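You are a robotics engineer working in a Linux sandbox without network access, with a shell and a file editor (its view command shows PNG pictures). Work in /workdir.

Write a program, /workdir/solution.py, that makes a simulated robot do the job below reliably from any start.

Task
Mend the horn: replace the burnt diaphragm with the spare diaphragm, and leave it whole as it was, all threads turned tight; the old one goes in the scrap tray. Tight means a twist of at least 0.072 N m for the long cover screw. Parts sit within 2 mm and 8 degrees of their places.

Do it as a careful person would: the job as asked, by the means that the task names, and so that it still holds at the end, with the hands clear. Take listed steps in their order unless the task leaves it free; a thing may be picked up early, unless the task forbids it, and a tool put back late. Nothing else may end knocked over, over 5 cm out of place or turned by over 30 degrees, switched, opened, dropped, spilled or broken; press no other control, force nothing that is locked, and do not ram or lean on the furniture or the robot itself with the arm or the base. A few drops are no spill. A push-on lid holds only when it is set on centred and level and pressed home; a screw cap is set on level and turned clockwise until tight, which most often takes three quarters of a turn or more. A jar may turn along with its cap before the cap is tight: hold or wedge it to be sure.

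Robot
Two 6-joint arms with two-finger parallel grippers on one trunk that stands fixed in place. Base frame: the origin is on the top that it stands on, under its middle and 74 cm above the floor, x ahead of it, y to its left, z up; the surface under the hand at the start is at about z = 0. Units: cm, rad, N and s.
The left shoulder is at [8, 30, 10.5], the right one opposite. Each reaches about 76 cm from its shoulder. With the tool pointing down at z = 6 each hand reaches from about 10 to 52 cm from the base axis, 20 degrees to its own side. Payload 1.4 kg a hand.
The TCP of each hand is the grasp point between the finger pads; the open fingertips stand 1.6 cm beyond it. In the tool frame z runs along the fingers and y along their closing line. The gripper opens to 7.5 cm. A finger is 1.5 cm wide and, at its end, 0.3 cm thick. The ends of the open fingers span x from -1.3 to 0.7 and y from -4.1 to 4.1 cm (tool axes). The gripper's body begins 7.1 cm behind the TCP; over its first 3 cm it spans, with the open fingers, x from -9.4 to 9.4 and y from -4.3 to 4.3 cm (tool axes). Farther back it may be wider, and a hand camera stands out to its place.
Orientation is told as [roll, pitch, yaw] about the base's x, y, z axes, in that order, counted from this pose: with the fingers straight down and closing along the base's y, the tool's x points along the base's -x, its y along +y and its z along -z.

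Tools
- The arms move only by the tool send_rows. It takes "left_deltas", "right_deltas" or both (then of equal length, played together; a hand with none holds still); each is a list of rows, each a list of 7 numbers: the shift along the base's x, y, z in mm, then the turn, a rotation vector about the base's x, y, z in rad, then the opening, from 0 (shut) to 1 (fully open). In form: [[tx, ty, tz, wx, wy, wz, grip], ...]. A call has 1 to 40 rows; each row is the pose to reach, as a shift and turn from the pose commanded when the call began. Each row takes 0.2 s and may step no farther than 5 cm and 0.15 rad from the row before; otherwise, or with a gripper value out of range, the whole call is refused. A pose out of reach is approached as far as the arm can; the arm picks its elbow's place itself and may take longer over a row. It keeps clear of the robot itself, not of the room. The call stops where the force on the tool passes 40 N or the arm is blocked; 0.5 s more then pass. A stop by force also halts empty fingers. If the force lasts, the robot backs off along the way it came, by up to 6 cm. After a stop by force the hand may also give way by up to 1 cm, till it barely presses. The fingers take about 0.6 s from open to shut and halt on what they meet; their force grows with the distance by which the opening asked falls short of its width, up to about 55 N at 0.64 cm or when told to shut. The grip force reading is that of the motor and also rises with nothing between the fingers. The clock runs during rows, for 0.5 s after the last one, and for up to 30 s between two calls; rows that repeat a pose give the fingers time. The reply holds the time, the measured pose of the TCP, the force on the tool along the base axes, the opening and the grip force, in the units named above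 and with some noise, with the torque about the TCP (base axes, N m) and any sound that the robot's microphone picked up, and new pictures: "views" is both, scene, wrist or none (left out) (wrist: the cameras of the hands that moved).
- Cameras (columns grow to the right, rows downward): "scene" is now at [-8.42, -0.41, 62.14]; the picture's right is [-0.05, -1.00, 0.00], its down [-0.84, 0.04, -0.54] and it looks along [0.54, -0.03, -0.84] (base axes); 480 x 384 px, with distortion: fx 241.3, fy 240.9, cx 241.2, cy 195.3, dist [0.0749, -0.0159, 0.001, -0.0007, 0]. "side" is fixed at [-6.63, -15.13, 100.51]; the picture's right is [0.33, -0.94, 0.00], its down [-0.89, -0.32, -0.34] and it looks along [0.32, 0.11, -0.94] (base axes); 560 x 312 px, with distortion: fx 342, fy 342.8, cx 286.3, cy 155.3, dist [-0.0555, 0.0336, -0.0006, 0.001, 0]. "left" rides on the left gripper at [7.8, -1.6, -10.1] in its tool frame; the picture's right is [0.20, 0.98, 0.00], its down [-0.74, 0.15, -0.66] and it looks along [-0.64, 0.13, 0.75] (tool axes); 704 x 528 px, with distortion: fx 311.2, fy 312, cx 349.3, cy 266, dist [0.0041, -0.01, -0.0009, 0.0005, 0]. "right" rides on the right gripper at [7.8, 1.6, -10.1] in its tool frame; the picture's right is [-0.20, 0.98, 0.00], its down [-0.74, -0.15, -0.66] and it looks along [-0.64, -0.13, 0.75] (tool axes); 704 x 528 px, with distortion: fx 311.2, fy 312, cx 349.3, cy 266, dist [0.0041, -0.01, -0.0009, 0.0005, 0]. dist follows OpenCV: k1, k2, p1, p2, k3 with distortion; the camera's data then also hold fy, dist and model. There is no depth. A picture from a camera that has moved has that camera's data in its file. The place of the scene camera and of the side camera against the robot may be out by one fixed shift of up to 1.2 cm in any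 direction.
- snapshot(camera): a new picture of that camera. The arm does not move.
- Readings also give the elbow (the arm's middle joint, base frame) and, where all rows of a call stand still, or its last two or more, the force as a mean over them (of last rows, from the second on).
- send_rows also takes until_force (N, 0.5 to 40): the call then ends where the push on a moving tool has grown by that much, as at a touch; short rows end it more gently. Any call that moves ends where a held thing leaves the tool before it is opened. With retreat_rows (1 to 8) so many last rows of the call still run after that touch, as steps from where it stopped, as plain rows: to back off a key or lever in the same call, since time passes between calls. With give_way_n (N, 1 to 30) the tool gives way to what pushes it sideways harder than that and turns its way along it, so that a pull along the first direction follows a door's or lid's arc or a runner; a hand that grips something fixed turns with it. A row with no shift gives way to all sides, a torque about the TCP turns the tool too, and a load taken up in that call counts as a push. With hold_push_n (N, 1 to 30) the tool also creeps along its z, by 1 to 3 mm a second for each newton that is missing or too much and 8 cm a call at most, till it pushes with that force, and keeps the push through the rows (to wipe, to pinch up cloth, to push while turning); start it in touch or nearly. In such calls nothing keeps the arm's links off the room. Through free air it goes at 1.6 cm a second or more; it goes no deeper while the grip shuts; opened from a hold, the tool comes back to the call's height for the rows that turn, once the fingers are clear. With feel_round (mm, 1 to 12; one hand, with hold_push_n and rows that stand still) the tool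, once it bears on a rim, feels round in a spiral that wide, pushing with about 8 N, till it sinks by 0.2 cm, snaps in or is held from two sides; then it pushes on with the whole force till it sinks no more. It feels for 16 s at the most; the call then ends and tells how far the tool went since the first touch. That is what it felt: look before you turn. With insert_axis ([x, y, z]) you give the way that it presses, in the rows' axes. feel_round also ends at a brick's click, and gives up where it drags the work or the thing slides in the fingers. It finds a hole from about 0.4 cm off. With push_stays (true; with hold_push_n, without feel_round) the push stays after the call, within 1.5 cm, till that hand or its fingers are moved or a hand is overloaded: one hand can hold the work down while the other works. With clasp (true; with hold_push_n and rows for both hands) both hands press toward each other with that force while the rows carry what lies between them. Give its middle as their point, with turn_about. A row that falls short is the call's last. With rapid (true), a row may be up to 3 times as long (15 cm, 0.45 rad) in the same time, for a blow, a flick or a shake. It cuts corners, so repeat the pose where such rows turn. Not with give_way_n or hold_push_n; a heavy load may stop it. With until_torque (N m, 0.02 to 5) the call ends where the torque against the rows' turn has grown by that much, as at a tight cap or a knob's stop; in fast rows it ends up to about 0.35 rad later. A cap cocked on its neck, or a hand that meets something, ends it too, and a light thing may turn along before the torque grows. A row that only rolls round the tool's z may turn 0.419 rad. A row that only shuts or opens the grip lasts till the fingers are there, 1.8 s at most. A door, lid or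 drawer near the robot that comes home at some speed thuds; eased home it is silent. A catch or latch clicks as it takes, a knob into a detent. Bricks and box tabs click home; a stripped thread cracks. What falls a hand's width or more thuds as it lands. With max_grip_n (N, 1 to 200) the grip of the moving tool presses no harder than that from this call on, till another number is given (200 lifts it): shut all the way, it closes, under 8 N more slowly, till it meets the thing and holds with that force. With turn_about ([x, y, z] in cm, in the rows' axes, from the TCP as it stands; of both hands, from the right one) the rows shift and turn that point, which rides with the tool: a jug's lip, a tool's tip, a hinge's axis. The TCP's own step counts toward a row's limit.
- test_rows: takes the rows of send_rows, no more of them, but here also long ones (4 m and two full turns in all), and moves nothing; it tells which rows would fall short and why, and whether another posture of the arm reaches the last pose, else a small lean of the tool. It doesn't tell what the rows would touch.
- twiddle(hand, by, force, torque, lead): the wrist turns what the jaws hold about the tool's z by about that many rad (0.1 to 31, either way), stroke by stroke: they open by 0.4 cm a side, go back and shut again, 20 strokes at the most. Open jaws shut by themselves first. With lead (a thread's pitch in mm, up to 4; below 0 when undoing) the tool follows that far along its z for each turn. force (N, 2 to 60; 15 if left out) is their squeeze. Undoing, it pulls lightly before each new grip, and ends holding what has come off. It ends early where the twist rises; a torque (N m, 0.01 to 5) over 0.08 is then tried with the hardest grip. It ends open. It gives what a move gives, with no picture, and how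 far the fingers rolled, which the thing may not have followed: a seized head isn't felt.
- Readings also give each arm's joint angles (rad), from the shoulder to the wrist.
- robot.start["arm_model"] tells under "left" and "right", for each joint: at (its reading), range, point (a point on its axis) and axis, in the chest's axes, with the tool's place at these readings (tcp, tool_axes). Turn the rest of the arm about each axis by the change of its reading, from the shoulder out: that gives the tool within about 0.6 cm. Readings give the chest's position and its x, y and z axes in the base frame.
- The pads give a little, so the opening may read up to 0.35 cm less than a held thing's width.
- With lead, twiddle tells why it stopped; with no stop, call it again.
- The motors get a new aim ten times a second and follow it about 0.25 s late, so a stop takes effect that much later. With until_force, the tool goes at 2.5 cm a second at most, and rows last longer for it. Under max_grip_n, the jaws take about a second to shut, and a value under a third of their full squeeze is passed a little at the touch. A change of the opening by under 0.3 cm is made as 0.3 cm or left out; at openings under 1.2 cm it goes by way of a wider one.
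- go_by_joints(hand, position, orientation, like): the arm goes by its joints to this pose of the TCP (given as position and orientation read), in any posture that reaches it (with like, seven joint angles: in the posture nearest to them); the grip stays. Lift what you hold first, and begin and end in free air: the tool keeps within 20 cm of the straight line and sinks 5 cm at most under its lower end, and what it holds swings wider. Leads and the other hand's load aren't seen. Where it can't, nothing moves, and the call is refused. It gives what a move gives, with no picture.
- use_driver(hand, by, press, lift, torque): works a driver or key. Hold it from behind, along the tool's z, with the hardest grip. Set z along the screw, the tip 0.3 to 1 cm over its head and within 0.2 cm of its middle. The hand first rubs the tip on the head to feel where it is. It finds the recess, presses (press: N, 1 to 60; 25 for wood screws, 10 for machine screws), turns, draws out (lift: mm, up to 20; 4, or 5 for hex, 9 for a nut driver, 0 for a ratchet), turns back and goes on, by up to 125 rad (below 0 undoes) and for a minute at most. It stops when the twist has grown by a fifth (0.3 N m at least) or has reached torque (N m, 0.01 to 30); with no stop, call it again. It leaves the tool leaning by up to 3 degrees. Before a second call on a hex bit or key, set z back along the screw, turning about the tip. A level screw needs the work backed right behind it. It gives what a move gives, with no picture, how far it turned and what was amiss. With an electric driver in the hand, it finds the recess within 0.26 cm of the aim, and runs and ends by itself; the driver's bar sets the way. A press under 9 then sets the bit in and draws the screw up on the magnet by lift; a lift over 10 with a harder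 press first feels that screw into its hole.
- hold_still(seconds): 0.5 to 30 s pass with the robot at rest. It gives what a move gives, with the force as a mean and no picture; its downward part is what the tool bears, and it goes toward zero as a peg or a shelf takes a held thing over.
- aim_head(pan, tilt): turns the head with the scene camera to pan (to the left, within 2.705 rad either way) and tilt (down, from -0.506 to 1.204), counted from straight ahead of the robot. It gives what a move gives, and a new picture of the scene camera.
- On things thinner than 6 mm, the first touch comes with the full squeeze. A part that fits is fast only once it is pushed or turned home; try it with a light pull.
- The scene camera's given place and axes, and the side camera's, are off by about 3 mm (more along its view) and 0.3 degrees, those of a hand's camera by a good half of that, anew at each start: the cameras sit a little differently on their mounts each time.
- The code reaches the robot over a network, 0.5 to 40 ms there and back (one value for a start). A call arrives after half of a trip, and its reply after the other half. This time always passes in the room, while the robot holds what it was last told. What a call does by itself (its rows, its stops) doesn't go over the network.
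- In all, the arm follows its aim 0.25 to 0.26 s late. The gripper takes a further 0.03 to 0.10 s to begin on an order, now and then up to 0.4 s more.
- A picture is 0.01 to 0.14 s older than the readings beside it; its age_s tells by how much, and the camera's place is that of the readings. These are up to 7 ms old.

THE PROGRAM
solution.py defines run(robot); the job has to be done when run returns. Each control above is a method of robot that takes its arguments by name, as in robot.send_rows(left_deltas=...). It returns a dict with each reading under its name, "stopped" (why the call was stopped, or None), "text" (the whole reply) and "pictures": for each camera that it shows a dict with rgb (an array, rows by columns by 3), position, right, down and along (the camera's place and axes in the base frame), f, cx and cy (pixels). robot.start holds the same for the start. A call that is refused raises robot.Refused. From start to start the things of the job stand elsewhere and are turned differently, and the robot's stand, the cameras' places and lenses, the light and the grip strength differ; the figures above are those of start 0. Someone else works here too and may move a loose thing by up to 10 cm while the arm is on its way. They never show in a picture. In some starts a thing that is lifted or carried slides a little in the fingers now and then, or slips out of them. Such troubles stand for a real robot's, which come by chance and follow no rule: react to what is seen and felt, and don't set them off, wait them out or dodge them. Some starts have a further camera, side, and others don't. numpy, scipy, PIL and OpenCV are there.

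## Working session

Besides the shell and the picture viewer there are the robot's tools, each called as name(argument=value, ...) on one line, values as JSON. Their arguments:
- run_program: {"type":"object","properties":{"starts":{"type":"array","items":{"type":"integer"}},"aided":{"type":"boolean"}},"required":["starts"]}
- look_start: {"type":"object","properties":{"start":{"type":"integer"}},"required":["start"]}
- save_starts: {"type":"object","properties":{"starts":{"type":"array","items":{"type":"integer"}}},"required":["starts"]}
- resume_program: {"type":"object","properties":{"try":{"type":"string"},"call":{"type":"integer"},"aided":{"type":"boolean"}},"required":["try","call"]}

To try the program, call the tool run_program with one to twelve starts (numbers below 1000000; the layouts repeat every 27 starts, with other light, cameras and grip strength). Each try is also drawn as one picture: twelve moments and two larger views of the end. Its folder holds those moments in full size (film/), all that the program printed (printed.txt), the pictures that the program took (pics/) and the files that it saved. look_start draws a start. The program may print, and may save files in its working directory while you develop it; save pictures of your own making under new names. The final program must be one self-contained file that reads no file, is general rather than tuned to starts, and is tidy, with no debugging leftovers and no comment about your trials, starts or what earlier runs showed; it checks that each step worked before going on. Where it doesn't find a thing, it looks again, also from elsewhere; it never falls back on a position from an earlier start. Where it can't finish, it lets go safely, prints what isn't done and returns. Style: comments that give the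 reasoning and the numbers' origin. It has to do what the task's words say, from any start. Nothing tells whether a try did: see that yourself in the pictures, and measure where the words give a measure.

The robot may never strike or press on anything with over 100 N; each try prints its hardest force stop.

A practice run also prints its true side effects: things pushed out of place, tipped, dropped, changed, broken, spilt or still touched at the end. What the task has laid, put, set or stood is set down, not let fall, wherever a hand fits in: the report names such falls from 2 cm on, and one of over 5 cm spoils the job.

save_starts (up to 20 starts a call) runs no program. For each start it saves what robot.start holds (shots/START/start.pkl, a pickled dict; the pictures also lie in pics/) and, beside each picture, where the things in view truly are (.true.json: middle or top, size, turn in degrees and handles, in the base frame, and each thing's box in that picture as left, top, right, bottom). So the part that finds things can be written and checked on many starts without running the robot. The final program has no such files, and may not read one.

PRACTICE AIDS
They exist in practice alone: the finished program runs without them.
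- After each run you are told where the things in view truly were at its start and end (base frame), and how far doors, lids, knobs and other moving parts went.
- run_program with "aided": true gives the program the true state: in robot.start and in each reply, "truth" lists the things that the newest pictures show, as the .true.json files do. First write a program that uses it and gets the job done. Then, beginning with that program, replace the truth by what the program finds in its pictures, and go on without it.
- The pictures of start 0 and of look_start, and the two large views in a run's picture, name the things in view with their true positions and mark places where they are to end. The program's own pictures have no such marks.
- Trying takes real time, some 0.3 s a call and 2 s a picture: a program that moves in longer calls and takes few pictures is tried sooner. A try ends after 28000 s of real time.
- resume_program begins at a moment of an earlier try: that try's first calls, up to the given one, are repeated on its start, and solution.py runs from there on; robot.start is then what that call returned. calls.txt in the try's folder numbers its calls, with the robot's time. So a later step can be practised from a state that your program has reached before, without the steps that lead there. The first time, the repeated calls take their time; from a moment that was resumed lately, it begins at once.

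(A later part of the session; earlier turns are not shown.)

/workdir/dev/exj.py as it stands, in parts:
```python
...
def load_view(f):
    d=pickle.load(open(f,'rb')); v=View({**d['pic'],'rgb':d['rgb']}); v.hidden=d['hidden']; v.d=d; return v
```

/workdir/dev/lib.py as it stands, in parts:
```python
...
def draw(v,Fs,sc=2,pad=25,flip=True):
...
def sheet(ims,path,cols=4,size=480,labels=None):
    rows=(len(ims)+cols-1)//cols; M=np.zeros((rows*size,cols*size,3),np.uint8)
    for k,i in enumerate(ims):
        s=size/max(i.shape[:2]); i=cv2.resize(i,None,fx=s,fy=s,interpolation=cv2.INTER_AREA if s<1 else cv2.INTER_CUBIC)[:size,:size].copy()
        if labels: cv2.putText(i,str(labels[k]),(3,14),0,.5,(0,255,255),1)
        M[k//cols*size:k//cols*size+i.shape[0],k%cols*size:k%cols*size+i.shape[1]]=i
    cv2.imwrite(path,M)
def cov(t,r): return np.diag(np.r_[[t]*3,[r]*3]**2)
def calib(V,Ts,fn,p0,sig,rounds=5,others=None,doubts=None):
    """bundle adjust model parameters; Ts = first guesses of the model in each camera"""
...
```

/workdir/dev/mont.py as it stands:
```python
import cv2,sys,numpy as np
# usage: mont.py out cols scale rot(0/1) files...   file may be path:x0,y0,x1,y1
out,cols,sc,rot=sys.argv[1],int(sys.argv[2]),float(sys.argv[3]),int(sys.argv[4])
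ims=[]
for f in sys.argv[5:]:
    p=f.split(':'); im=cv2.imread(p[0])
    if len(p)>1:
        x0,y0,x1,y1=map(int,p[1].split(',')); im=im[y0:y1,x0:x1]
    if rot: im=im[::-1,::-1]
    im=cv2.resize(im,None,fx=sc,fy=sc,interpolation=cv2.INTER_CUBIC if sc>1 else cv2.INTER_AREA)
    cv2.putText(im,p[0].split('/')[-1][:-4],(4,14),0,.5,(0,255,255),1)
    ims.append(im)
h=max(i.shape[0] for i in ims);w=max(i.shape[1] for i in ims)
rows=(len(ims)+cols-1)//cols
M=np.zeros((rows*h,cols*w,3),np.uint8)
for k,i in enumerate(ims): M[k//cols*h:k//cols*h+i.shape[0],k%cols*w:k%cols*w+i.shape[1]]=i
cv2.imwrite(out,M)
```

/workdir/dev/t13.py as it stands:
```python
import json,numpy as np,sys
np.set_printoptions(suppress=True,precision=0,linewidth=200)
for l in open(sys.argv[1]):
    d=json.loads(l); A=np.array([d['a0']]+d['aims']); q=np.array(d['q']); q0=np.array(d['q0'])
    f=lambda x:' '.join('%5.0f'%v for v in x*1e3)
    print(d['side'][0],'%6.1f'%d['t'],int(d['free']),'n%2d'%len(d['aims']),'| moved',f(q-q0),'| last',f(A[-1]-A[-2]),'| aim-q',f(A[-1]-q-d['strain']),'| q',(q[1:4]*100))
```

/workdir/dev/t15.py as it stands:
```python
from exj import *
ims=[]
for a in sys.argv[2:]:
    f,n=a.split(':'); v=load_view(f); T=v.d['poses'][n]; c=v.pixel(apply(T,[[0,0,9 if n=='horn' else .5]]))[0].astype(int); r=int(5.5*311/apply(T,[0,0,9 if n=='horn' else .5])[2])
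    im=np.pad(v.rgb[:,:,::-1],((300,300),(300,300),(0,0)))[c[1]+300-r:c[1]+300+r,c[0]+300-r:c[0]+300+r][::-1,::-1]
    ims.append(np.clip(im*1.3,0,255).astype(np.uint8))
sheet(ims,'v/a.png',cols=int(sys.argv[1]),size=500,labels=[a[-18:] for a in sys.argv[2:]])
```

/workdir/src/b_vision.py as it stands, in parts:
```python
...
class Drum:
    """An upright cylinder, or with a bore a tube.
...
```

```bash
cd /workdir; head -62 runs/022_start0/printed.txt | cut -c1-230; python3 dev/mont.py v/a.png 5 0.55 0 runs/022_start0/fit0[0-9].png runs/022_start0/fit1[0-4].png
```

```text
R right t 193.7 n 2 [ 27.   -13.39  31.55]  lead [ 3.  7. -8. -7.  4.  3.] trim [-1. -6.  4.  0. -1. -2.] F [-0.4, -2.0, -6.8] w 4.16
 see 0 right driver share 0.94 n 102 step [ 0.03 -0.08  0.16  0.06  0.02  0.06] sd [0.5  0.27 0.24 0.14 0.21 0.23]
   bar [(-0.5, [26.1, -13.7, 25.2])] F [-0.2, -1.2, 2.1] [-0.4, -2.1, -7.2] []
 see 1 left driver share 0.91 n 98 step [ 0.34 -3.63 -1.19  0.16 -0.02 -0.43] sd [2.55 2.33 4.78 0.61 0.46 0.55]
 see 2 left driver share 0.85 n 89 step [ 0.94 -0.98  4.05 -0.52  0.19  0.06] sd [0.59 1.77 4.1  0.58 0.19 0.44]
L left t 205.9 n 9 [23.39 -7.9  25.17] miss [-0.1  -1.15 -4.58  0.74  0.34  0.33] lead [ -5.  10. -10.  -9.  -9.  -7.] trim [ -2.  -4.   4. -10.  -5.  -3.] F [-1.4, 1.5, -1.7] w 0.03
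True
 see 3 left driver share 0.90 n 96 step [ 0.36 -0.39  0.14 -0.01  0.06  0.11] sd [0.37 1.2  0.7  0.38 0.16 0.39]
L left t 210.5 n 14 [23.75 -8.73 25.71] miss [-0.55 -0.33  0.86 -0.17 -0.27 -0.09] lead [-2. 12. -9.  8. -1. -5.] trim [-2. -5.  3. -4. -5. -2.] F [-1.2, 1.1, -1.2] w 0.03
   bar [(-0.5, [26.1, -13.7, 25.2])] F [-1.2, 1.1, -1.2] [0.0, -2.2, -5.7] []
tip in drv [-0.02  3.27  9.95] drv moved [0. 0. 0. 0. 0. 0.]
   bar [(-0.5, [26.1, -13.7, 25.2])] F [-1.5, 1.5, -1.4] [0.4, -1.1, -6.1] []
tip in drv [-0.07  3.14  9.87] drv moved [ 0.11 -0.65  0.02 -0.95 -0.18 -0.8 ]
   bar [(-0.48, [26.4, -14.1, 25.2])] F [-1.2, 3.9, -2.3] [-0.4, -1.0, -3.9] []
tip in drv [-0.02  3.06  9.85] drv moved [ 0.12 -1.08  0.03 -1.69 -0.19 -0.9 ]
   bar [(-0.46, [26.5, -14.5, 25.2])] F [-1.2, 4.8, -1.7] [-0.3, -1.4, -4.7] []
tip in drv [-0.15  3.02  9.88] drv moved [ 0.11 -1.65  0.04 -2.61 -0.26 -1.25]
   bar [(-0.45, [26.7, -14.8, 25.2])] F [-1.6, 4.8, -1.7] [0.6, -2.3, -4.5] []
tip in drv [0.04 2.08 9.93] drv moved [ 0.02 -1.4   0.   -2.2  -0.09 -1.04]
   bar [(0.5, [27.0, -15.6, 25.2])] F [-2.1, 4.4, -1.1] [-0.6, -1.5, -5.4] ['heard: click']
   bar [(0.5, [26.6, -15.0, 25.1])] F [1.8, -2.1, 1.8] [0.6, -1.9, -4.8] []
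 see 4 right driver share 0.96 n 104 step [ 0.05 -0.02  0.09  0.04  0.    0.05] sd [0.48 0.25 0.23 0.14 0.2  0.21]
 see 5 left driver share 0.95 n 100 step [ 0.27 -0.42 -0.53  0.1  -0.36  0.07] sd [0.52 1.22 1.95 0.43 0.15 0.36]
R right t 228.3 n 31 [ 25.6  -33.09  30.64]  lead [-2. -5.  7.  9. -2. -1.] trim [ 1.  2. -1.  2.  2.  2.] F [0.9, 0.5, -2.4] w 4.16
 see 6 left horn share 1.00 n 28 step [-0.06  0.75 -0.87  0.08  0.1   0.06] sd [2.14 2.12 3.07 0.37 0.38 0.29]
 see 6 left ring share 0.71 n 135 step [ 0.15  0.35  0.64 -0.12  0.02  0.03] sd [1.06 1.06 0.8  0.23 0.25 0.26]
 see 7 left horn share 1.00 n 87 step [-0.69 -0.3  -0.51 -0.03  0.03  0.03] sd [0.43 0.43 0.7  0.18 0.2  0.25]
 see 7 left ring share 0.78 n 151 step [-0.62 -0.02  0.   -0.01 -0.03 -0.01] sd [0.36 0.37 0.34 0.18 0.18 0.19]
True
short -0.20089230342049305
at left t 237.7 n 37 [37.48 -9.28 10.88] miss [ 0.79  0.3  -2.61  0.37  0.41 -0.19] lead [-2. 12. -5. -1. -2. -1.] trim [-1.  2. -4.  3. -3. -2.] F [-1.6, 1.7, -1.2] w 7.48
 see 8 left horn share 0.99 n 143 step [-0.34  0.08 -0.36  0.04 -0.06 -0.02] sd [0.3  0.32 0.54 0.16 0.15 0.18]
 see 8 left ring share 0.89 n 176 step [-0.4   0.09  0.13 -0.04 -0.1  -0.  ] sd [0.29 0.3  0.32 0.16 0.16 0.17]
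gripped left t 241.2 n 39 [37.46 -9.36 10.81]  lead [-2.  8. -1. -3.  4. -2.] trim [-1.  2. -4.  3. -3. -2.] F [-2.0, 2.5, 0.4] w 5.4
   T clamping ring [37.9, -10.1, 9.5] -93.0 1 [9.0, 10.0] [5.4, 5.4, 0.9]
   T speaker horn [37.8, -10.0, 4.2] -90.0 0 [0.0, 8.3] [16.0, 12.0, 8.3]
short -0.11250287516153253
up left t 244.8 n 42 [37.45 -9.2  12.45]  lead [  0. -23.   2. -10.   6.  -0.] trim [-1.  2. -4.  3. -3. -2.] F [3.7, -4.2, 0.6] w 5.4
 see 9 left horn share 0.98 n 128 step [ 0.74 -0.12  1.22 -0.09 -0.13  0.03] sd [0.31 0.33 0.48 0.15 0.14 0.16]
 see 9 left ring share 0.76 n 134 step [ 0.73 -1.11  0.68 -0.25  0.81  0.  ] sd [1.03 1.04 0.58 1.15 1.15 1.72]
   T clamping ring [37.9, -10.0, 11.0] -93.0 1 [10.5, 11.5] [5.4, 5.4, 0.9]
   T speaker horn [37.8, -10.0, 4.2] -90.0 0 [0.0, 8.3] [16.0, 12.0, 8.3]
 see 10 left ring share 0.75 n 128 step [ 0.01 -0.17  0.03 -0.04  0.06  0.  ] sd [0.37 0.45 0.32 0.24 0.24 1.72]
   T clamping ring [37.8, -9.9, 13.6] -93.0 1 [13.1, 14.1] [5.4, 5.4, 0.9]
 see 11 left ring share 0.71 n 126 step [ 0.1  -0.18 -0.11  0.   -0.05 -0.  ] sd [0.31 0.37 0.28 0.19 0.2  1.72]
   T clamping ring [36.3, 4.0, 2.2] -65.0 2 [1.7, 2.8] [5.4, 5.4, 0.9]
short 0.02694368397908213
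down left t 256.3 n 50 [35.72  4.42  1.81] miss [ 6.73 -5.12  0.86 -0.77 -0.76  0.35] lead [-3. 39. 21. 18.  4.  3.] trim [-1. -2. -3. -2. -3. -5.] F [-3.0, 2.5, 6.7] w 5.4
 see 12 left ring share 0.27 n 47 step [-0.02  0.04  0.05  0.01  0.02  0.  ] sd [0.28 0.32 0.26 0.17 0.18 1.72]
   T clamping ring [36.7, 3.7, 1.7] -64.0 0 [1.2, 2.1] [5.4, 5.4, 0.9]
 see 13 left ring share 0.37 n 84 step [-0.12 -0.45  0.39 -0.14 -0.03 -0.  ] sd [0.3  0.39 0.46 0.18 0.18 1.72]
   T clamping ring [36.7, 3.7, 1.7] -64.0 0 [1.2, 2.1] [5.4, 5.4, 0.9]
 see 14 left ring share 0.32 n 72 step [ 0.93 -2.81  2.65 -0.51 -0.15 -0.  ] sd [0.42 0.83 0.81 0.22 0.18 1.72]
 see 15 left ring share 0.39 n 45 step [ 1.05 -3.46  2.67 -0.54 -0.18 -0.  ] sd [0.66 1.47 1.24 0.28 0.19 1.72]
 see 16 left horn share 0.98 n 43 step [-2.17 -1.75 -0.2  -0.12  0.15 -0.22] sd [2.08 2.2  2.98 0.4  0.37 0.26]
 see 16 left burnt share 0.09 n 14 step [ 1.01  0.68 -0.01 -0.03 -0.   -1.19] sd [1.05 1.06 0.42 0.2  0.21 1.72]
 see 17 left horn share 0.99 n 104 step [-0.8  -0.28 -0.67  0.11 -0.02 -0.08] sd [0.41 0.4  0.74 0.17 0.18 0.22]
 see 17 left burnt share 0.11 n 15 step [-1.31 -0.75 -0.05  0.02 -0.01  1.75] sd [1.04 1.04 0.35 0.19 0.18 1.72]
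True
short -0.13012264051659558
at left t 279.7 n 68 [37.5  -9.32  9.96] miss [ 0.49 -0.02 -2.82  0.44  0.08 -0.19] lead [ 2. 15. -7.  8.  4. -3.] trim [-1. -2.  2. -2. -3. -1.] F [-1.5, 1.3, -0.4] w 7.51
 see 18 left horn share 0.99 n 163 step [ 0.05  0.39 -0.46  0.05 -0.07  0.01] sd [0.31 0.33 0.57 0.17 0.15 0.17]
```

```bash
cd /workdir; python3 dev/t13.py runs/022_start0/sends.jsonl | cut -c1-200 | sed -n 24,78p
```

```text
l  231.4 0 n13 | moved  -271   854  -892   639  -129  -192 | last    -1     4    -4     3     0    -1 | aim-q    -7    17   -20    14   -13   -10 | q [ 40. 128.  72.]
l  232.1 0 n 1 | moved    -0    -0    -0     0    -0     0 | last     0     0     0     0     0     0 | aim-q    -7    17   -20    14   -13   -10 | q [ 40. 128.  72.]
l  234.0 0 n 6 | moved    -6    83   -13    12   -13    -8 | last     0     2     0     0    -1     0 | aim-q    -5    16    -9     5    -6    -4 | q [ 48. 127.  73.]
l  234.7 0 n 1 | moved     0     0     0     0     0     0 | last     0     0     0     0     0     0 | aim-q    -5    16    -9     5    -6    -4 | q [ 48. 127.  73.]
l  236.6 0 n 6 | moved    -2    35     0     2    -3    -1 | last     0     0     0     0     0     0 | aim-q    -3    19    -9     3    -4    -3 | q [ 51. 127.  74.]
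l  237.7 0 n 3 | moved     1    17     0     0     1     1 | last     0     0     0     0     0     0 | aim-q    -4    15    -9     3    -5    -3 | q [ 53. 127.  74.]
l  238.5 0 n 1 | moved     0     0     0     0     0     0 | last     0     0     0     0     0     0 | aim-q    -4    15    -9     3    -5    -3 | q [ 53. 127.  74.]
l  241.2 0 n 3 | moved    -0     5    -4     2    -6     1 | last     0     0     0     0     0     0 | aim-q    -3    10    -5     0     1    -4 | q [ 54. 126.  74.]
l  242.5 0 n 4 | moved    -1   -11    -0     2    -0    -1 | last     0     0     0     0     0     0 | aim-q    -3   -20    -5    -2     1    -3 | q [ 53. 126.  74.]
l  243.8 0 n 4 | moved    -0   -18    -1     3     0    -2 | last     0     0     0     0     0     0 | aim-q    -3   -23    -3    -5     1    -1 | q [ 51. 126.  74.]
l  244.8 0 n 2 | moved    -1    -4    -2     2    -2     1 | last     0     0     0     0     0     0 | aim-q    -1   -20    -2    -7     3    -3 | q [ 50. 126.  75.]
l  245.5 0 n 1 | moved     1     0     0    -0     2    -0 | last     0     0     0     0     0     0 | aim-q    -2   -21    -2    -6     1    -2 | q [ 50. 126.  74.]
l  247.4 0 n 6 | moved    -1    14  -127   123    -0    -1 | last     0     0    -3     3     0     0 | aim-q    -1    16   -29    14     2    -1 | q [ 52. 114.  87.]
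l  248.1 0 n 1 | moved     0     0     0     0     0     0 | last     0     0     0     0     0     0 | aim-q    -1    16   -29    14     2    -1 | q [ 52. 114.  87.]
l  251.7 0 n15 | moved  -132  -378   989  -635   219   305 | last     0     0     3    -4     0     0 | aim-q    -4     6    16   -26     2    -3 | q [ 14. 212.  23.]
l  252.4 0 n 1 | moved    -0    -0     0    -0    -1    -1 | last     0     0     0     0     0     0 | aim-q    -4     6    16   -25     3    -2 | q [ 14. 212.  23.]
l  254.0 0 n 5 | moved     2    17     8   -19     3     1 | last     0     0     0     0     0     0 | aim-q    -5    29     8    -6    -0    -3 | q [ 16. 213.  21.]
l  255.4 0 n 4 | moved    -2    25   -10   -15    -2    -1 | last     0     0     0     0     0     0 | aim-q    -4    35    18     9     1    -2 | q [ 18. 212.  20.]
l  256.3 0 n 2 | moved    -0     6     1    -8     0    -0 | last     0     0     0     0     0     0 | aim-q    -4    36    17    17     1    -2 | q [ 19. 212.  19.]
l  257.0 0 n 1 | moved     0     0     0     0     0     0 | last     0     0     0     0     0     0 | aim-q    -4    36    17    17     1    -2 | q [ 19. 212.  19.]
l  258.4 0 n 3 | moved    -1     7     5    -1    -3     0 | last     0     0     0     0     0     0 | aim-q    -2    29    12    17     5    -3 | q [ 20. 213.  19.]
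l  260.0 0 n 5 | moved    -1   -27     8    12     1     1 | last     0     0     0     0     0     0 | aim-q    -2   -10     4     5     3    -4 | q [ 17. 214.  20.]
l  261.3 0 n 4 | moved    -1   -25    -1     3     1    -2 | last     0     0     0     0     0     0 | aim-q    -1   -12     5     2     3    -2 | q [ 14. 213.  20.]
l  262.2 0 n 2 | moved     0     0     0     0     0     0 | last     0     0     0     0     0     0 | aim-q    -1   -14     5     2     3    -2 | q [ 14. 213.  20.]
l  262.9 0 n 1 | moved     0     0     0     0     0     0 | last     0     0     0     0     0     0 | aim-q    -1   -14     5     2     3    -2 | q [ 14. 213.  20.]
l  264.8 0 n 6 | moved     1   -60  -114   169    -2    -1 | last     0    -1    -2     3     0     0 | aim-q    -2   -16    -3    -1     4    -1 | q [  8. 202.  37.]
l  265.5 0 n 1 | moved     0     0     0     0     0     0 | last     0     0     0     0     0     0 | aim-q    -2   -16    -3    -1     4    -1 | q [  8. 202.  37.]
l  266.7 0 n 3 | moved     0     0     0     0     0     0 | last     0     0     0     0     0     0 | aim-q    -2   -16    -3    -1     4    -1 | q [  8. 202.  37.]
l  268.7 0 n 7 | moved    -2   -44  -231   272    -1    -2 | last     0     0    -3     4     0     0 | aim-q     0   -14   -11     8     4     2 | q [  4. 179.  65.]
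l  269.4 0 n 1 | moved     0    -0     0    -0     0    -0 | last     0     0     0     0     0     0 | aim-q     0   -14   -11     9     4     2 | q [  4. 179.  65.]
l  272.3 0 n11 | moved   128   366  -496    71  -262  -390 | last     0     2    -3     0    -2    -2 | aim-q     3    14   -11     2   -10    -9 | q [ 41. 129.  72.]
l  273.0 0 n 1 | moved     0     0     0    -0     0    -2 | last     0     0     0     0     0     0 | aim-q     3    13   -11     2   -10    -7 | q [ 41. 130.  72.]
l  274.9 0 n 6 | moved     5    86    -8    -9    -9     4 | last     0     2     0    -1     0     0 | aim-q     1    11    -2    -5    -5    -0 | q [ 49. 129.  71.]
l  275.7 0 n 1 | moved     0     0     0     0     0     0 | last     0     0     0     0     0     0 | aim-q     1    11    -2    -5    -5    -0 | q [ 49. 129.  71.]
l  276.8 0 n 2 | moved     0     3    -1     9     3    -7 | last     0     0     0     0     0     0 | aim-q     1    11    -1     6     2    -3 | q [ 49. 129.  72.]
l  278.5 0 n 6 | moved    -0    29     2     1    -1    -0 | last     0     0     0     0     0     0 | aim-q     1    16    -3     5     3    -3 | q [ 52. 129.  72.]
l  279.7 0 n 3 | moved    -0    17     2    -1     2     1 | last     0     0     0     0     0     0 | aim-q     1    13    -5     5     1    -3 | q [ 54. 129.  72.]
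l  280.4 0 n 1 | moved     0     0     0     0     0     0 | last     0     0     0     0     0     0 | aim-q     1    13    -5     5     1    -3 | q [ 54. 129.  72.]
l  286.1 0 n 3 | moved    -1     1    -0     0    -1    -1 | last     0     0     0     0     0     0 | aim-q     2    12    -5     5     2    -3 | q [ 54. 129.  72.]
l  287.5 0 n 4 | moved     1   -19    -6     7     3     1 | last     0     0     0     0     0     0 | aim-q     1   -15     2    -2    -1    -4 | q [ 52. 128.  72.]
l  288.6 0 n 3 | moved     0    -5    -2     6    -1    -0 | last     0     0     0     0     0     0 | aim-q     1   -21     4    -8    -1    -3 | q [ 52. 128.  73.]
l  289.5 0 n 2 | moved     0    -8    -0    -1    -0    -1 | last     0     0     0     0     0     0 | aim-q     1   -19     4    -7    -0    -3 | q [ 51. 128.  73.]
l  290.2 0 n 1 | moved    -0     0    -0     0    -0    -0 | last     0     0     0     0     0     0 | aim-q     1   -19     4    -8    -0    -3 | q [ 51. 128.  73.]
l  292.2 0 n 6 | moved    -0     9  -129   116     0     0 | last     0     1    -3     3     0     0 | aim-q     1    14   -17    14    -0    -3 | q [ 52. 115.  84.]
l  292.9 0 n 1 | moved     0     0     0     0     0     0 | last     0     0     0     0     0     0 | aim-q     1    14   -17    14    -0    -3 | q [ 52. 115.  84.]
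l  297.9 0 n22 | moved  -519  -563  1147  -617   154   242 | last     0     0     3    -4     0     0 | aim-q    -2    10     6   -14     4    -1 | q [ -4. 230.  23.]
l  298.7 0 n 1 | moved     0     0     0     0     0     0 | last     0     0     0     0     0     0 | aim-q    -2    10     6   -14     4    -1 | q [ -4. 230.  23.]
l  300.1 0 n 4 | moved    -2    35     7   -12    -0    -0 | last     0     0     0     0     0     0 | aim-q    -0    11    -1    -1     5    -1 | q [ -1. 231.  22.]
l  301.2 0 n 3 | moved    -1    16     0    -1    -1    -0 | last     0     0     0     0     0     0 | aim-q     0    10    -1    -0     5    -0 | q [  1. 231.  21.]
l  302.0 0 n 1 | moved     0     0     0     0     0     0 | last     0     0     0     0     0     0 | aim-q     0    10    -1    -0     5    -0 | q [  1. 231.  21.]
l  303.6 0 n 3 | moved     2     4     1    -1     3     2 | last     0     0     0     0     0     0 | aim-q    -1     7    -2     1     2    -2 | q [  1. 231.  21.]
l  305.1 0 n 5 | moved    -0   -44    -1     3     2     0 | last     0     0     0     0     0     0 | aim-q    -1   -17    -0    -2     1    -2 | q [ -3. 231.  22.]
l  306.3 0 n 3 | moved     0   -23    -0     2     2    -1 | last     0     0     0     0     0     0 | aim-q    -1   -12    -0    -4    -1    -1 | q [ -6. 231.  22.]
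l  307.0 0 n 1 | moved     0     0     0    -0     0    -0 | last     0     0     0     0     0     0 | aim-q    -1   -12    -0    -4    -1    -1 | q [ -6. 231.  22.]
l  308.9 0 n 6 | moved    -3   -59  -124   177    -2    -0 | last     0    -1    -2     3     0     0 | aim-q     2   -14    -6     3     1    -1 | q [-12. 218.  39.]
```

```bash
cd /workdir; R=runs/022_start0; python3 dev/t15.py 4 $R/view26.pkl:horn $R/view27.pkl:horn $R/view28.pkl:horn $R/view29.pkl:horn $R/view30.pkl:spare $R/view31.pkl:spare $R/view32.pkl:spare $R/view33.pkl:spare $R/view34.pkl:spare $R/view09.pkl:ring $R/view13.pkl:ring; python3 dev/mont.py v/b.png 3 0.8 0 $R/fit00.png $R/fit03.png $R/fit04.png
```

```text
(no output)
```

View /workdir/v/a.png

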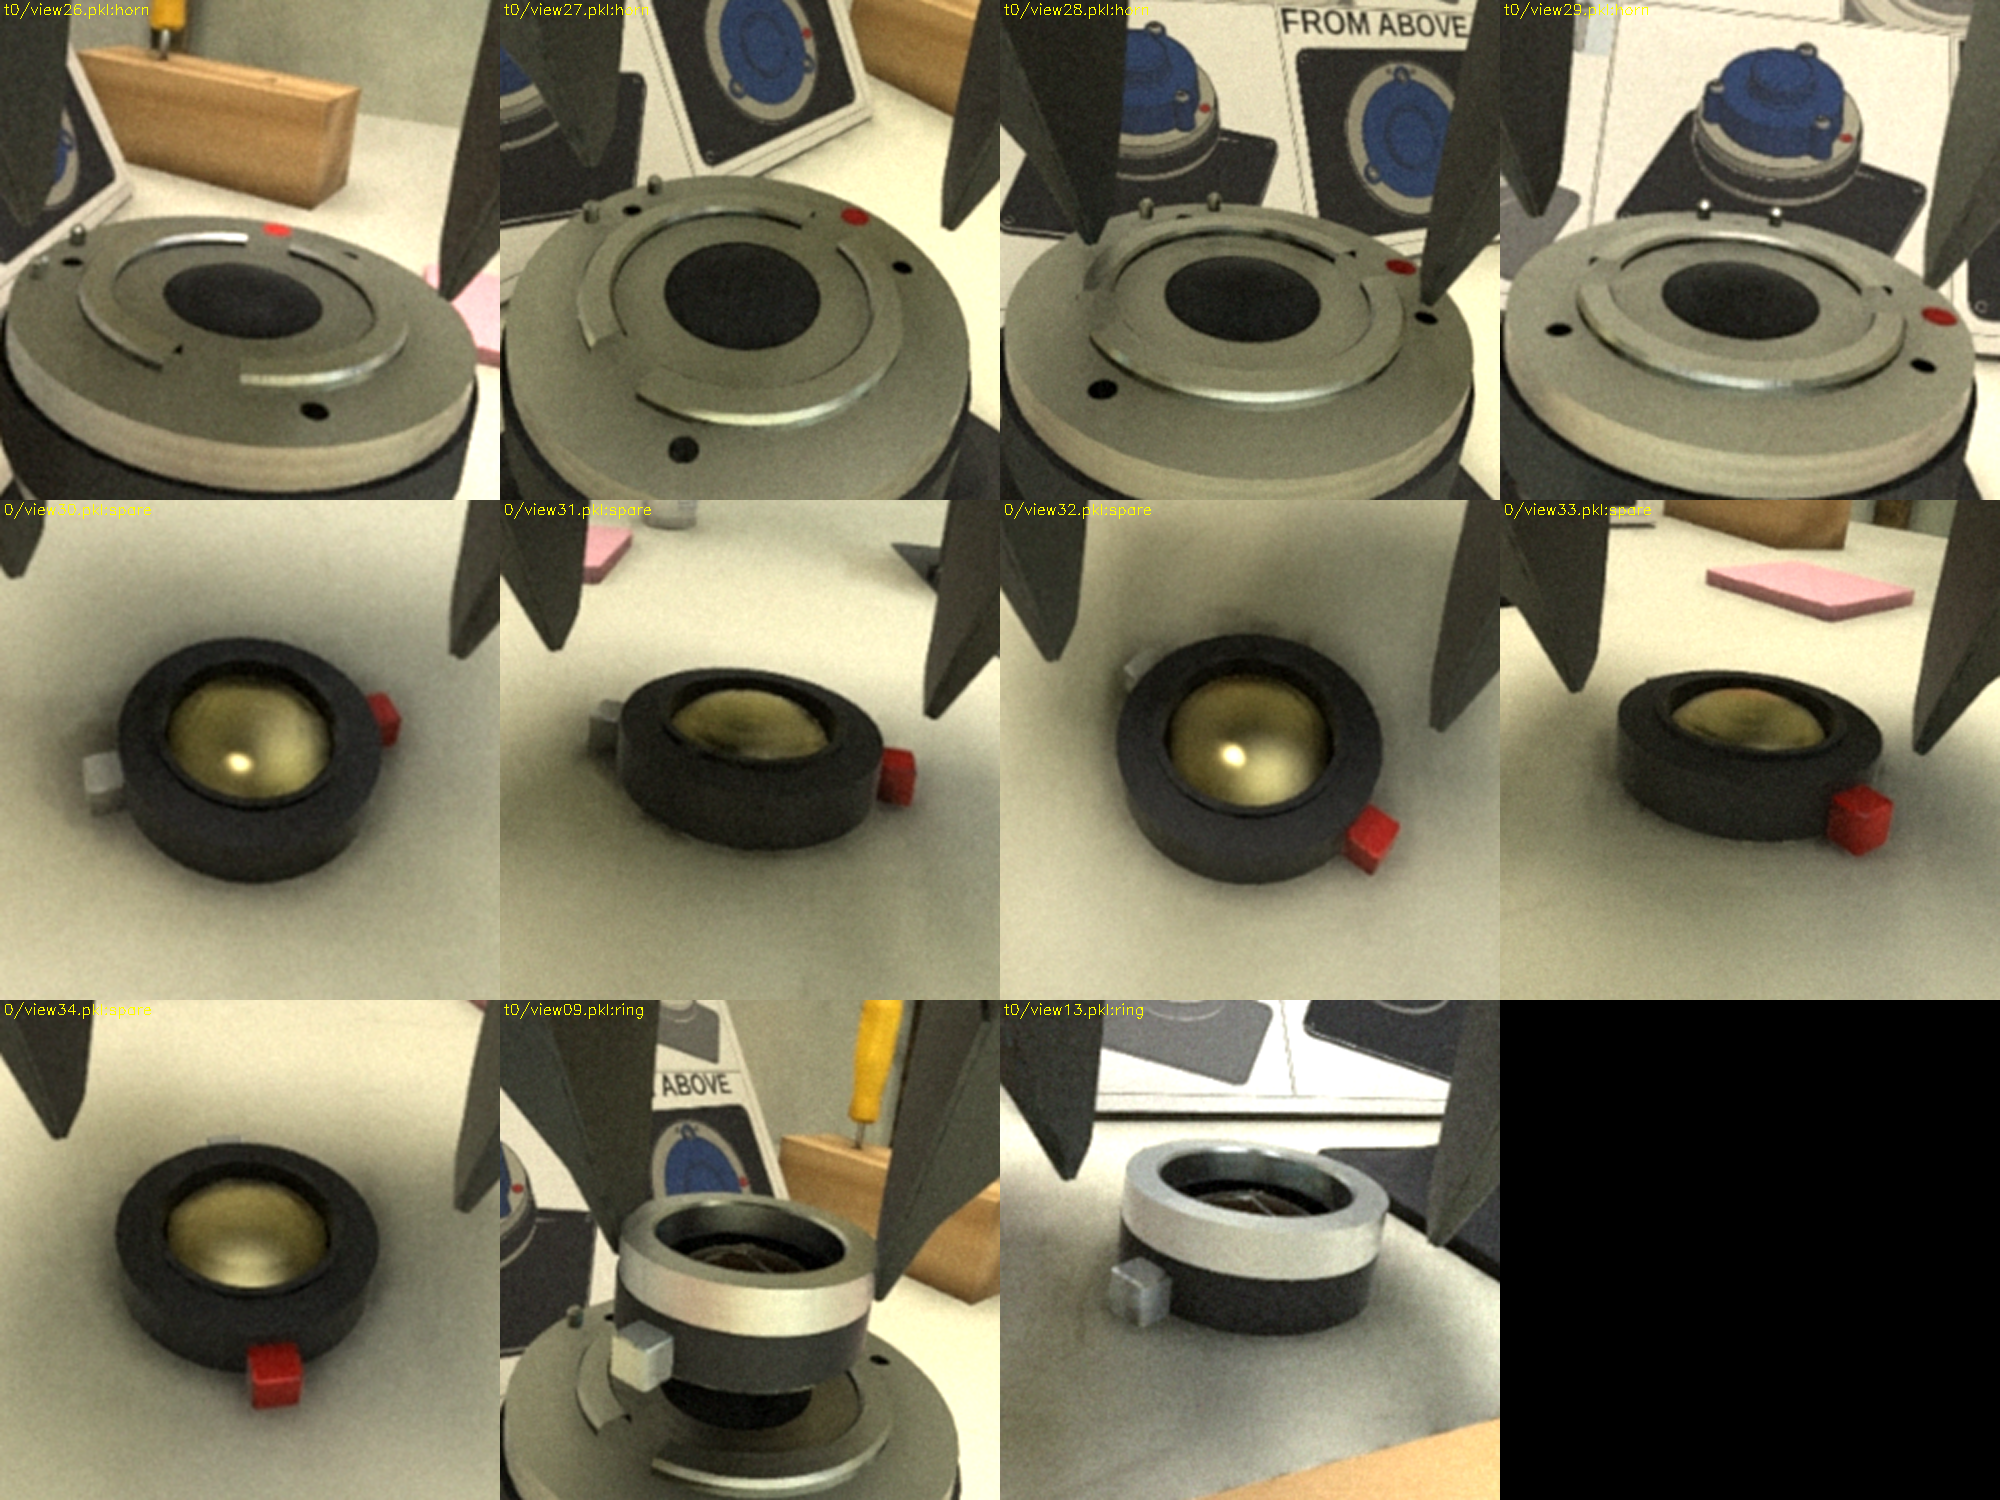

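View /workdir/v/b.png

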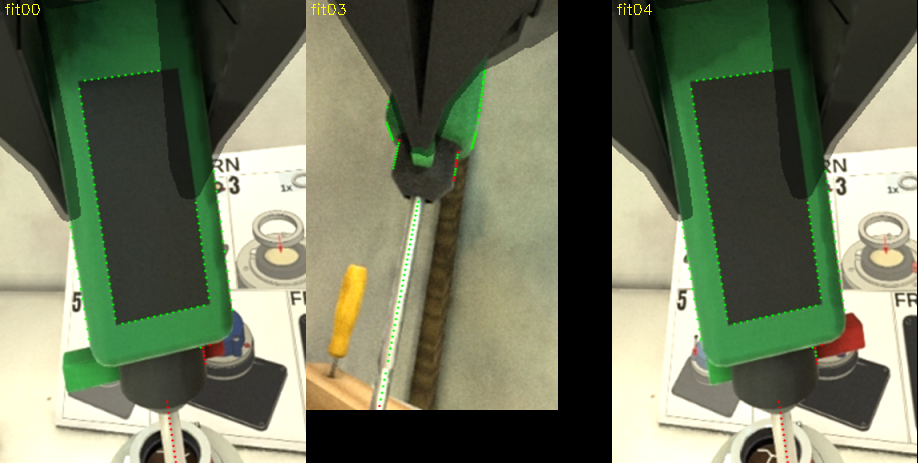

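```bash
cd /workdir; cat > dev/t16.py <<'E'
from exj import *
V=[load_view('runs/022_start0/view%02d.pkl'%k) for k in (26,27,28,29)]
fn=lambda p:HORN[:-1]+[Drum('black',p['c'],(7.8,7.81),edges='t',step=.2)]+[Drum('black',p['r'],(7.8,7.81),b*p['b']/4.1,edges='t',step=.15) for b in BOLTS]+[Drum('red', p['d'], (7.8, 7.81), (0, -p['y']), edges='t', step=.15)]
H=[v.d['poses']['horn'] for v in V]
p,F=calib(V,H,fn,dict(c=1.75,r=.27,b=4.1,d=.36,y=4.46),{'*':.1},doubts=[cov(.1,.01)]*7,rounds=5)
for v,f,h in zip(V,F,H): print(f.share,f.count,gap(h,f.pose)*[10,10,10,57,57,57])
ims=[draw(v,f,sc=3) for v,f in zip(V,F)]
V=[load_view('runs/022_start0/view%02d.pkl'%k) for k in (30,31,32,33,34)]
fn=lambda p:[Drum('black',p['R'],(0,p['h']),bore=p['b'],edges='tbs',step=.2),Drum('black',2.,(1,p['l']),bore=p['b'],edges='ti',step=.2),Drum('gold',p['g'],(0,p['gz']),edges='t',step=.2),Box('red', p['w'], (-p['t'], -2.6), (p['t0'], p['th']), step=.12), Box('bright', p['w'], (2.6, p['t']), (p['t0'], p['th']), step=.12)]
H=[v.d['poses']['spare'] for v in V]
p,F=calib(V,H,fn,dict(R=2.8,h=1.17,l=1.55,b=1.85,g=1.8,gz=1.1,w=.42,t=3.48,th=.95,t0=.1),{'*':.1,'R':.003},doubts=[cov(.2,.02)]*7,rounds=7)
for v,f,h in zip(V,F,H): print(f.share,f.count,gap(h,f.pose)*[10,10,10,57,57,57])
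ims+=[draw(v,f,sc=3) for v,f in zip(V,F)]
sheet(ims,'v/a.png',cols=5,size=390)
E
python3 dev/t16.py
```

```text
0 {'c': 1.76, 'r': 0.24, 'b': 4.1, 'd': 0.36, 'y': 4.46} [0.95, 0.98, 0.94, 0.92]
1 {'c': 1.76, 'r': 0.23, 'b': 4.1, 'd': 0.36, 'y': 4.46} [0.97, 1.0, 0.96, 0.95]
2 {'c': 1.76, 'r': 0.23, 'b': 4.1, 'd': 0.36, 'y': 4.46} [0.97, 1.0, 0.96, 0.95]
3 {'c': 1.76, 'r': 0.23, 'b': 4.1, 'd': 0.36, 'y': 4.46} [0.97, 1.0, 0.96, 0.95]
4 {'c': 1.76, 'r': 0.23, 'b': 4.1, 'd': 0.36, 'y': 4.46} [0.97, 1.0, 0.96, 0.95]
sd {'c': 0.002, 'r': 0.002, 'b': 0.003, 'd': 0.006, 'y': 0.009}
0.9716312056737588 274 [-0.04  0.09  0.12  0.02 -0.04  0.16]
1.0 227 [ 0.01  0.07  0.02 -0.   -0.03  0.09]
0.9629629629629629 234 [-0.04  0.1   0.07  0.03  0.08  0.08]
0.9496402877697842 264 [-0.43  0.11  0.05 -0.05  0.24  0.04]
0 {'R': 2.8, 'h': 1.08, 'l': 1.39, 'b': 1.85, 'g': 1.61, 'gz': 1.03, 'w': 0.42, 't': 3.47, 'th': 0.8, 't0': -0.02} [0.67, 0.58, 0.59, 0.56, 0.51]
1 {'R': 2.8, 'h': 1.07, 'l': 1.34, 'b': 1.86, 'g': 1.61, 'gz': 0.98, 'w': 0.42, 't': 3.48, 'th': 0.77, 't0': -0.04} [0.85, 0.72, 0.89, 0.69, 0.71]
2 {'R': 2.8, 'h': 1.1, 'l': 1.29, 'b': 1.83, 'g': 1.62, 'gz': 0.99, 'w': 0.43, 't': 3.49, 'th': 0.78, 't0': -0.03} [0.89, 0.82, 0.89, 0.8, 0.75]
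3 {'R': 2.8, 'h': 1.11, 'l': 1.28, 'b': 1.83, 'g': 1.62, 'gz': 0.99, 'w': 0.43, 't': 3.49, 'th': 0.79, 't0': -0.02} [0.88, 0.81, 0.91, 0.77, 0.77]
4 {'R': 2.8, 'h': 1.12, 'l': 1.28, 'b': 1.83, 'g': 1.63, 'gz': 0.99, 'w': 0.43, 't': 3.5, 'th': 0.79, 't0': -0.02} [0.9, 0.79, 0.91, 0.78, 0.76]
5 {'R': 2.8, 'h': 1.12, 'l': 1.28, 'b': 1.83, 'g': 1.63, 'gz': 0.99, 'w': 0.43, 't': 3.5, 'th': 0.79, 't0': -0.02} [0.9, 0.79, 0.91, 0.78, 0.76]
6 {'R': 2.8, 'h': 1.12, 'l': 1.28, 'b': 1.83, 'g': 1.63, 'gz': 0.99, 'w': 0.43, 't': 3.5, 'th': 0.79, 't0': -0.02} [0.89, 0.8, 0.91, 0.78, 0.76]
sd {'R': 0.003, 'h': 0.013, 'l': 0.012, 'b': 0.01, 'g': 0.005, 'gz': 0.01, 'w': 0.004, 't': 0.006, 'th': 0.009, 't0': 0.01}
0.8962264150943396 190 [-0.32  0.09  0.72 -0.37 -0.19 -1.44]
0.7952380952380952 167 [-0.34 -0.06  0.55 -0.13 -0.23 -1.17]
0.9090909090909091 180 [-0.07 -0.06  0.45  0.23 -0.48 -2.12]
0.7797619047619048 131 [-0.28  0.53  1.18 -0.05  0.02 -1.68]
0.7577319587628866 147 [ 0.03  1.03 -0.11 -0.41 -0.56 -1.72]
```

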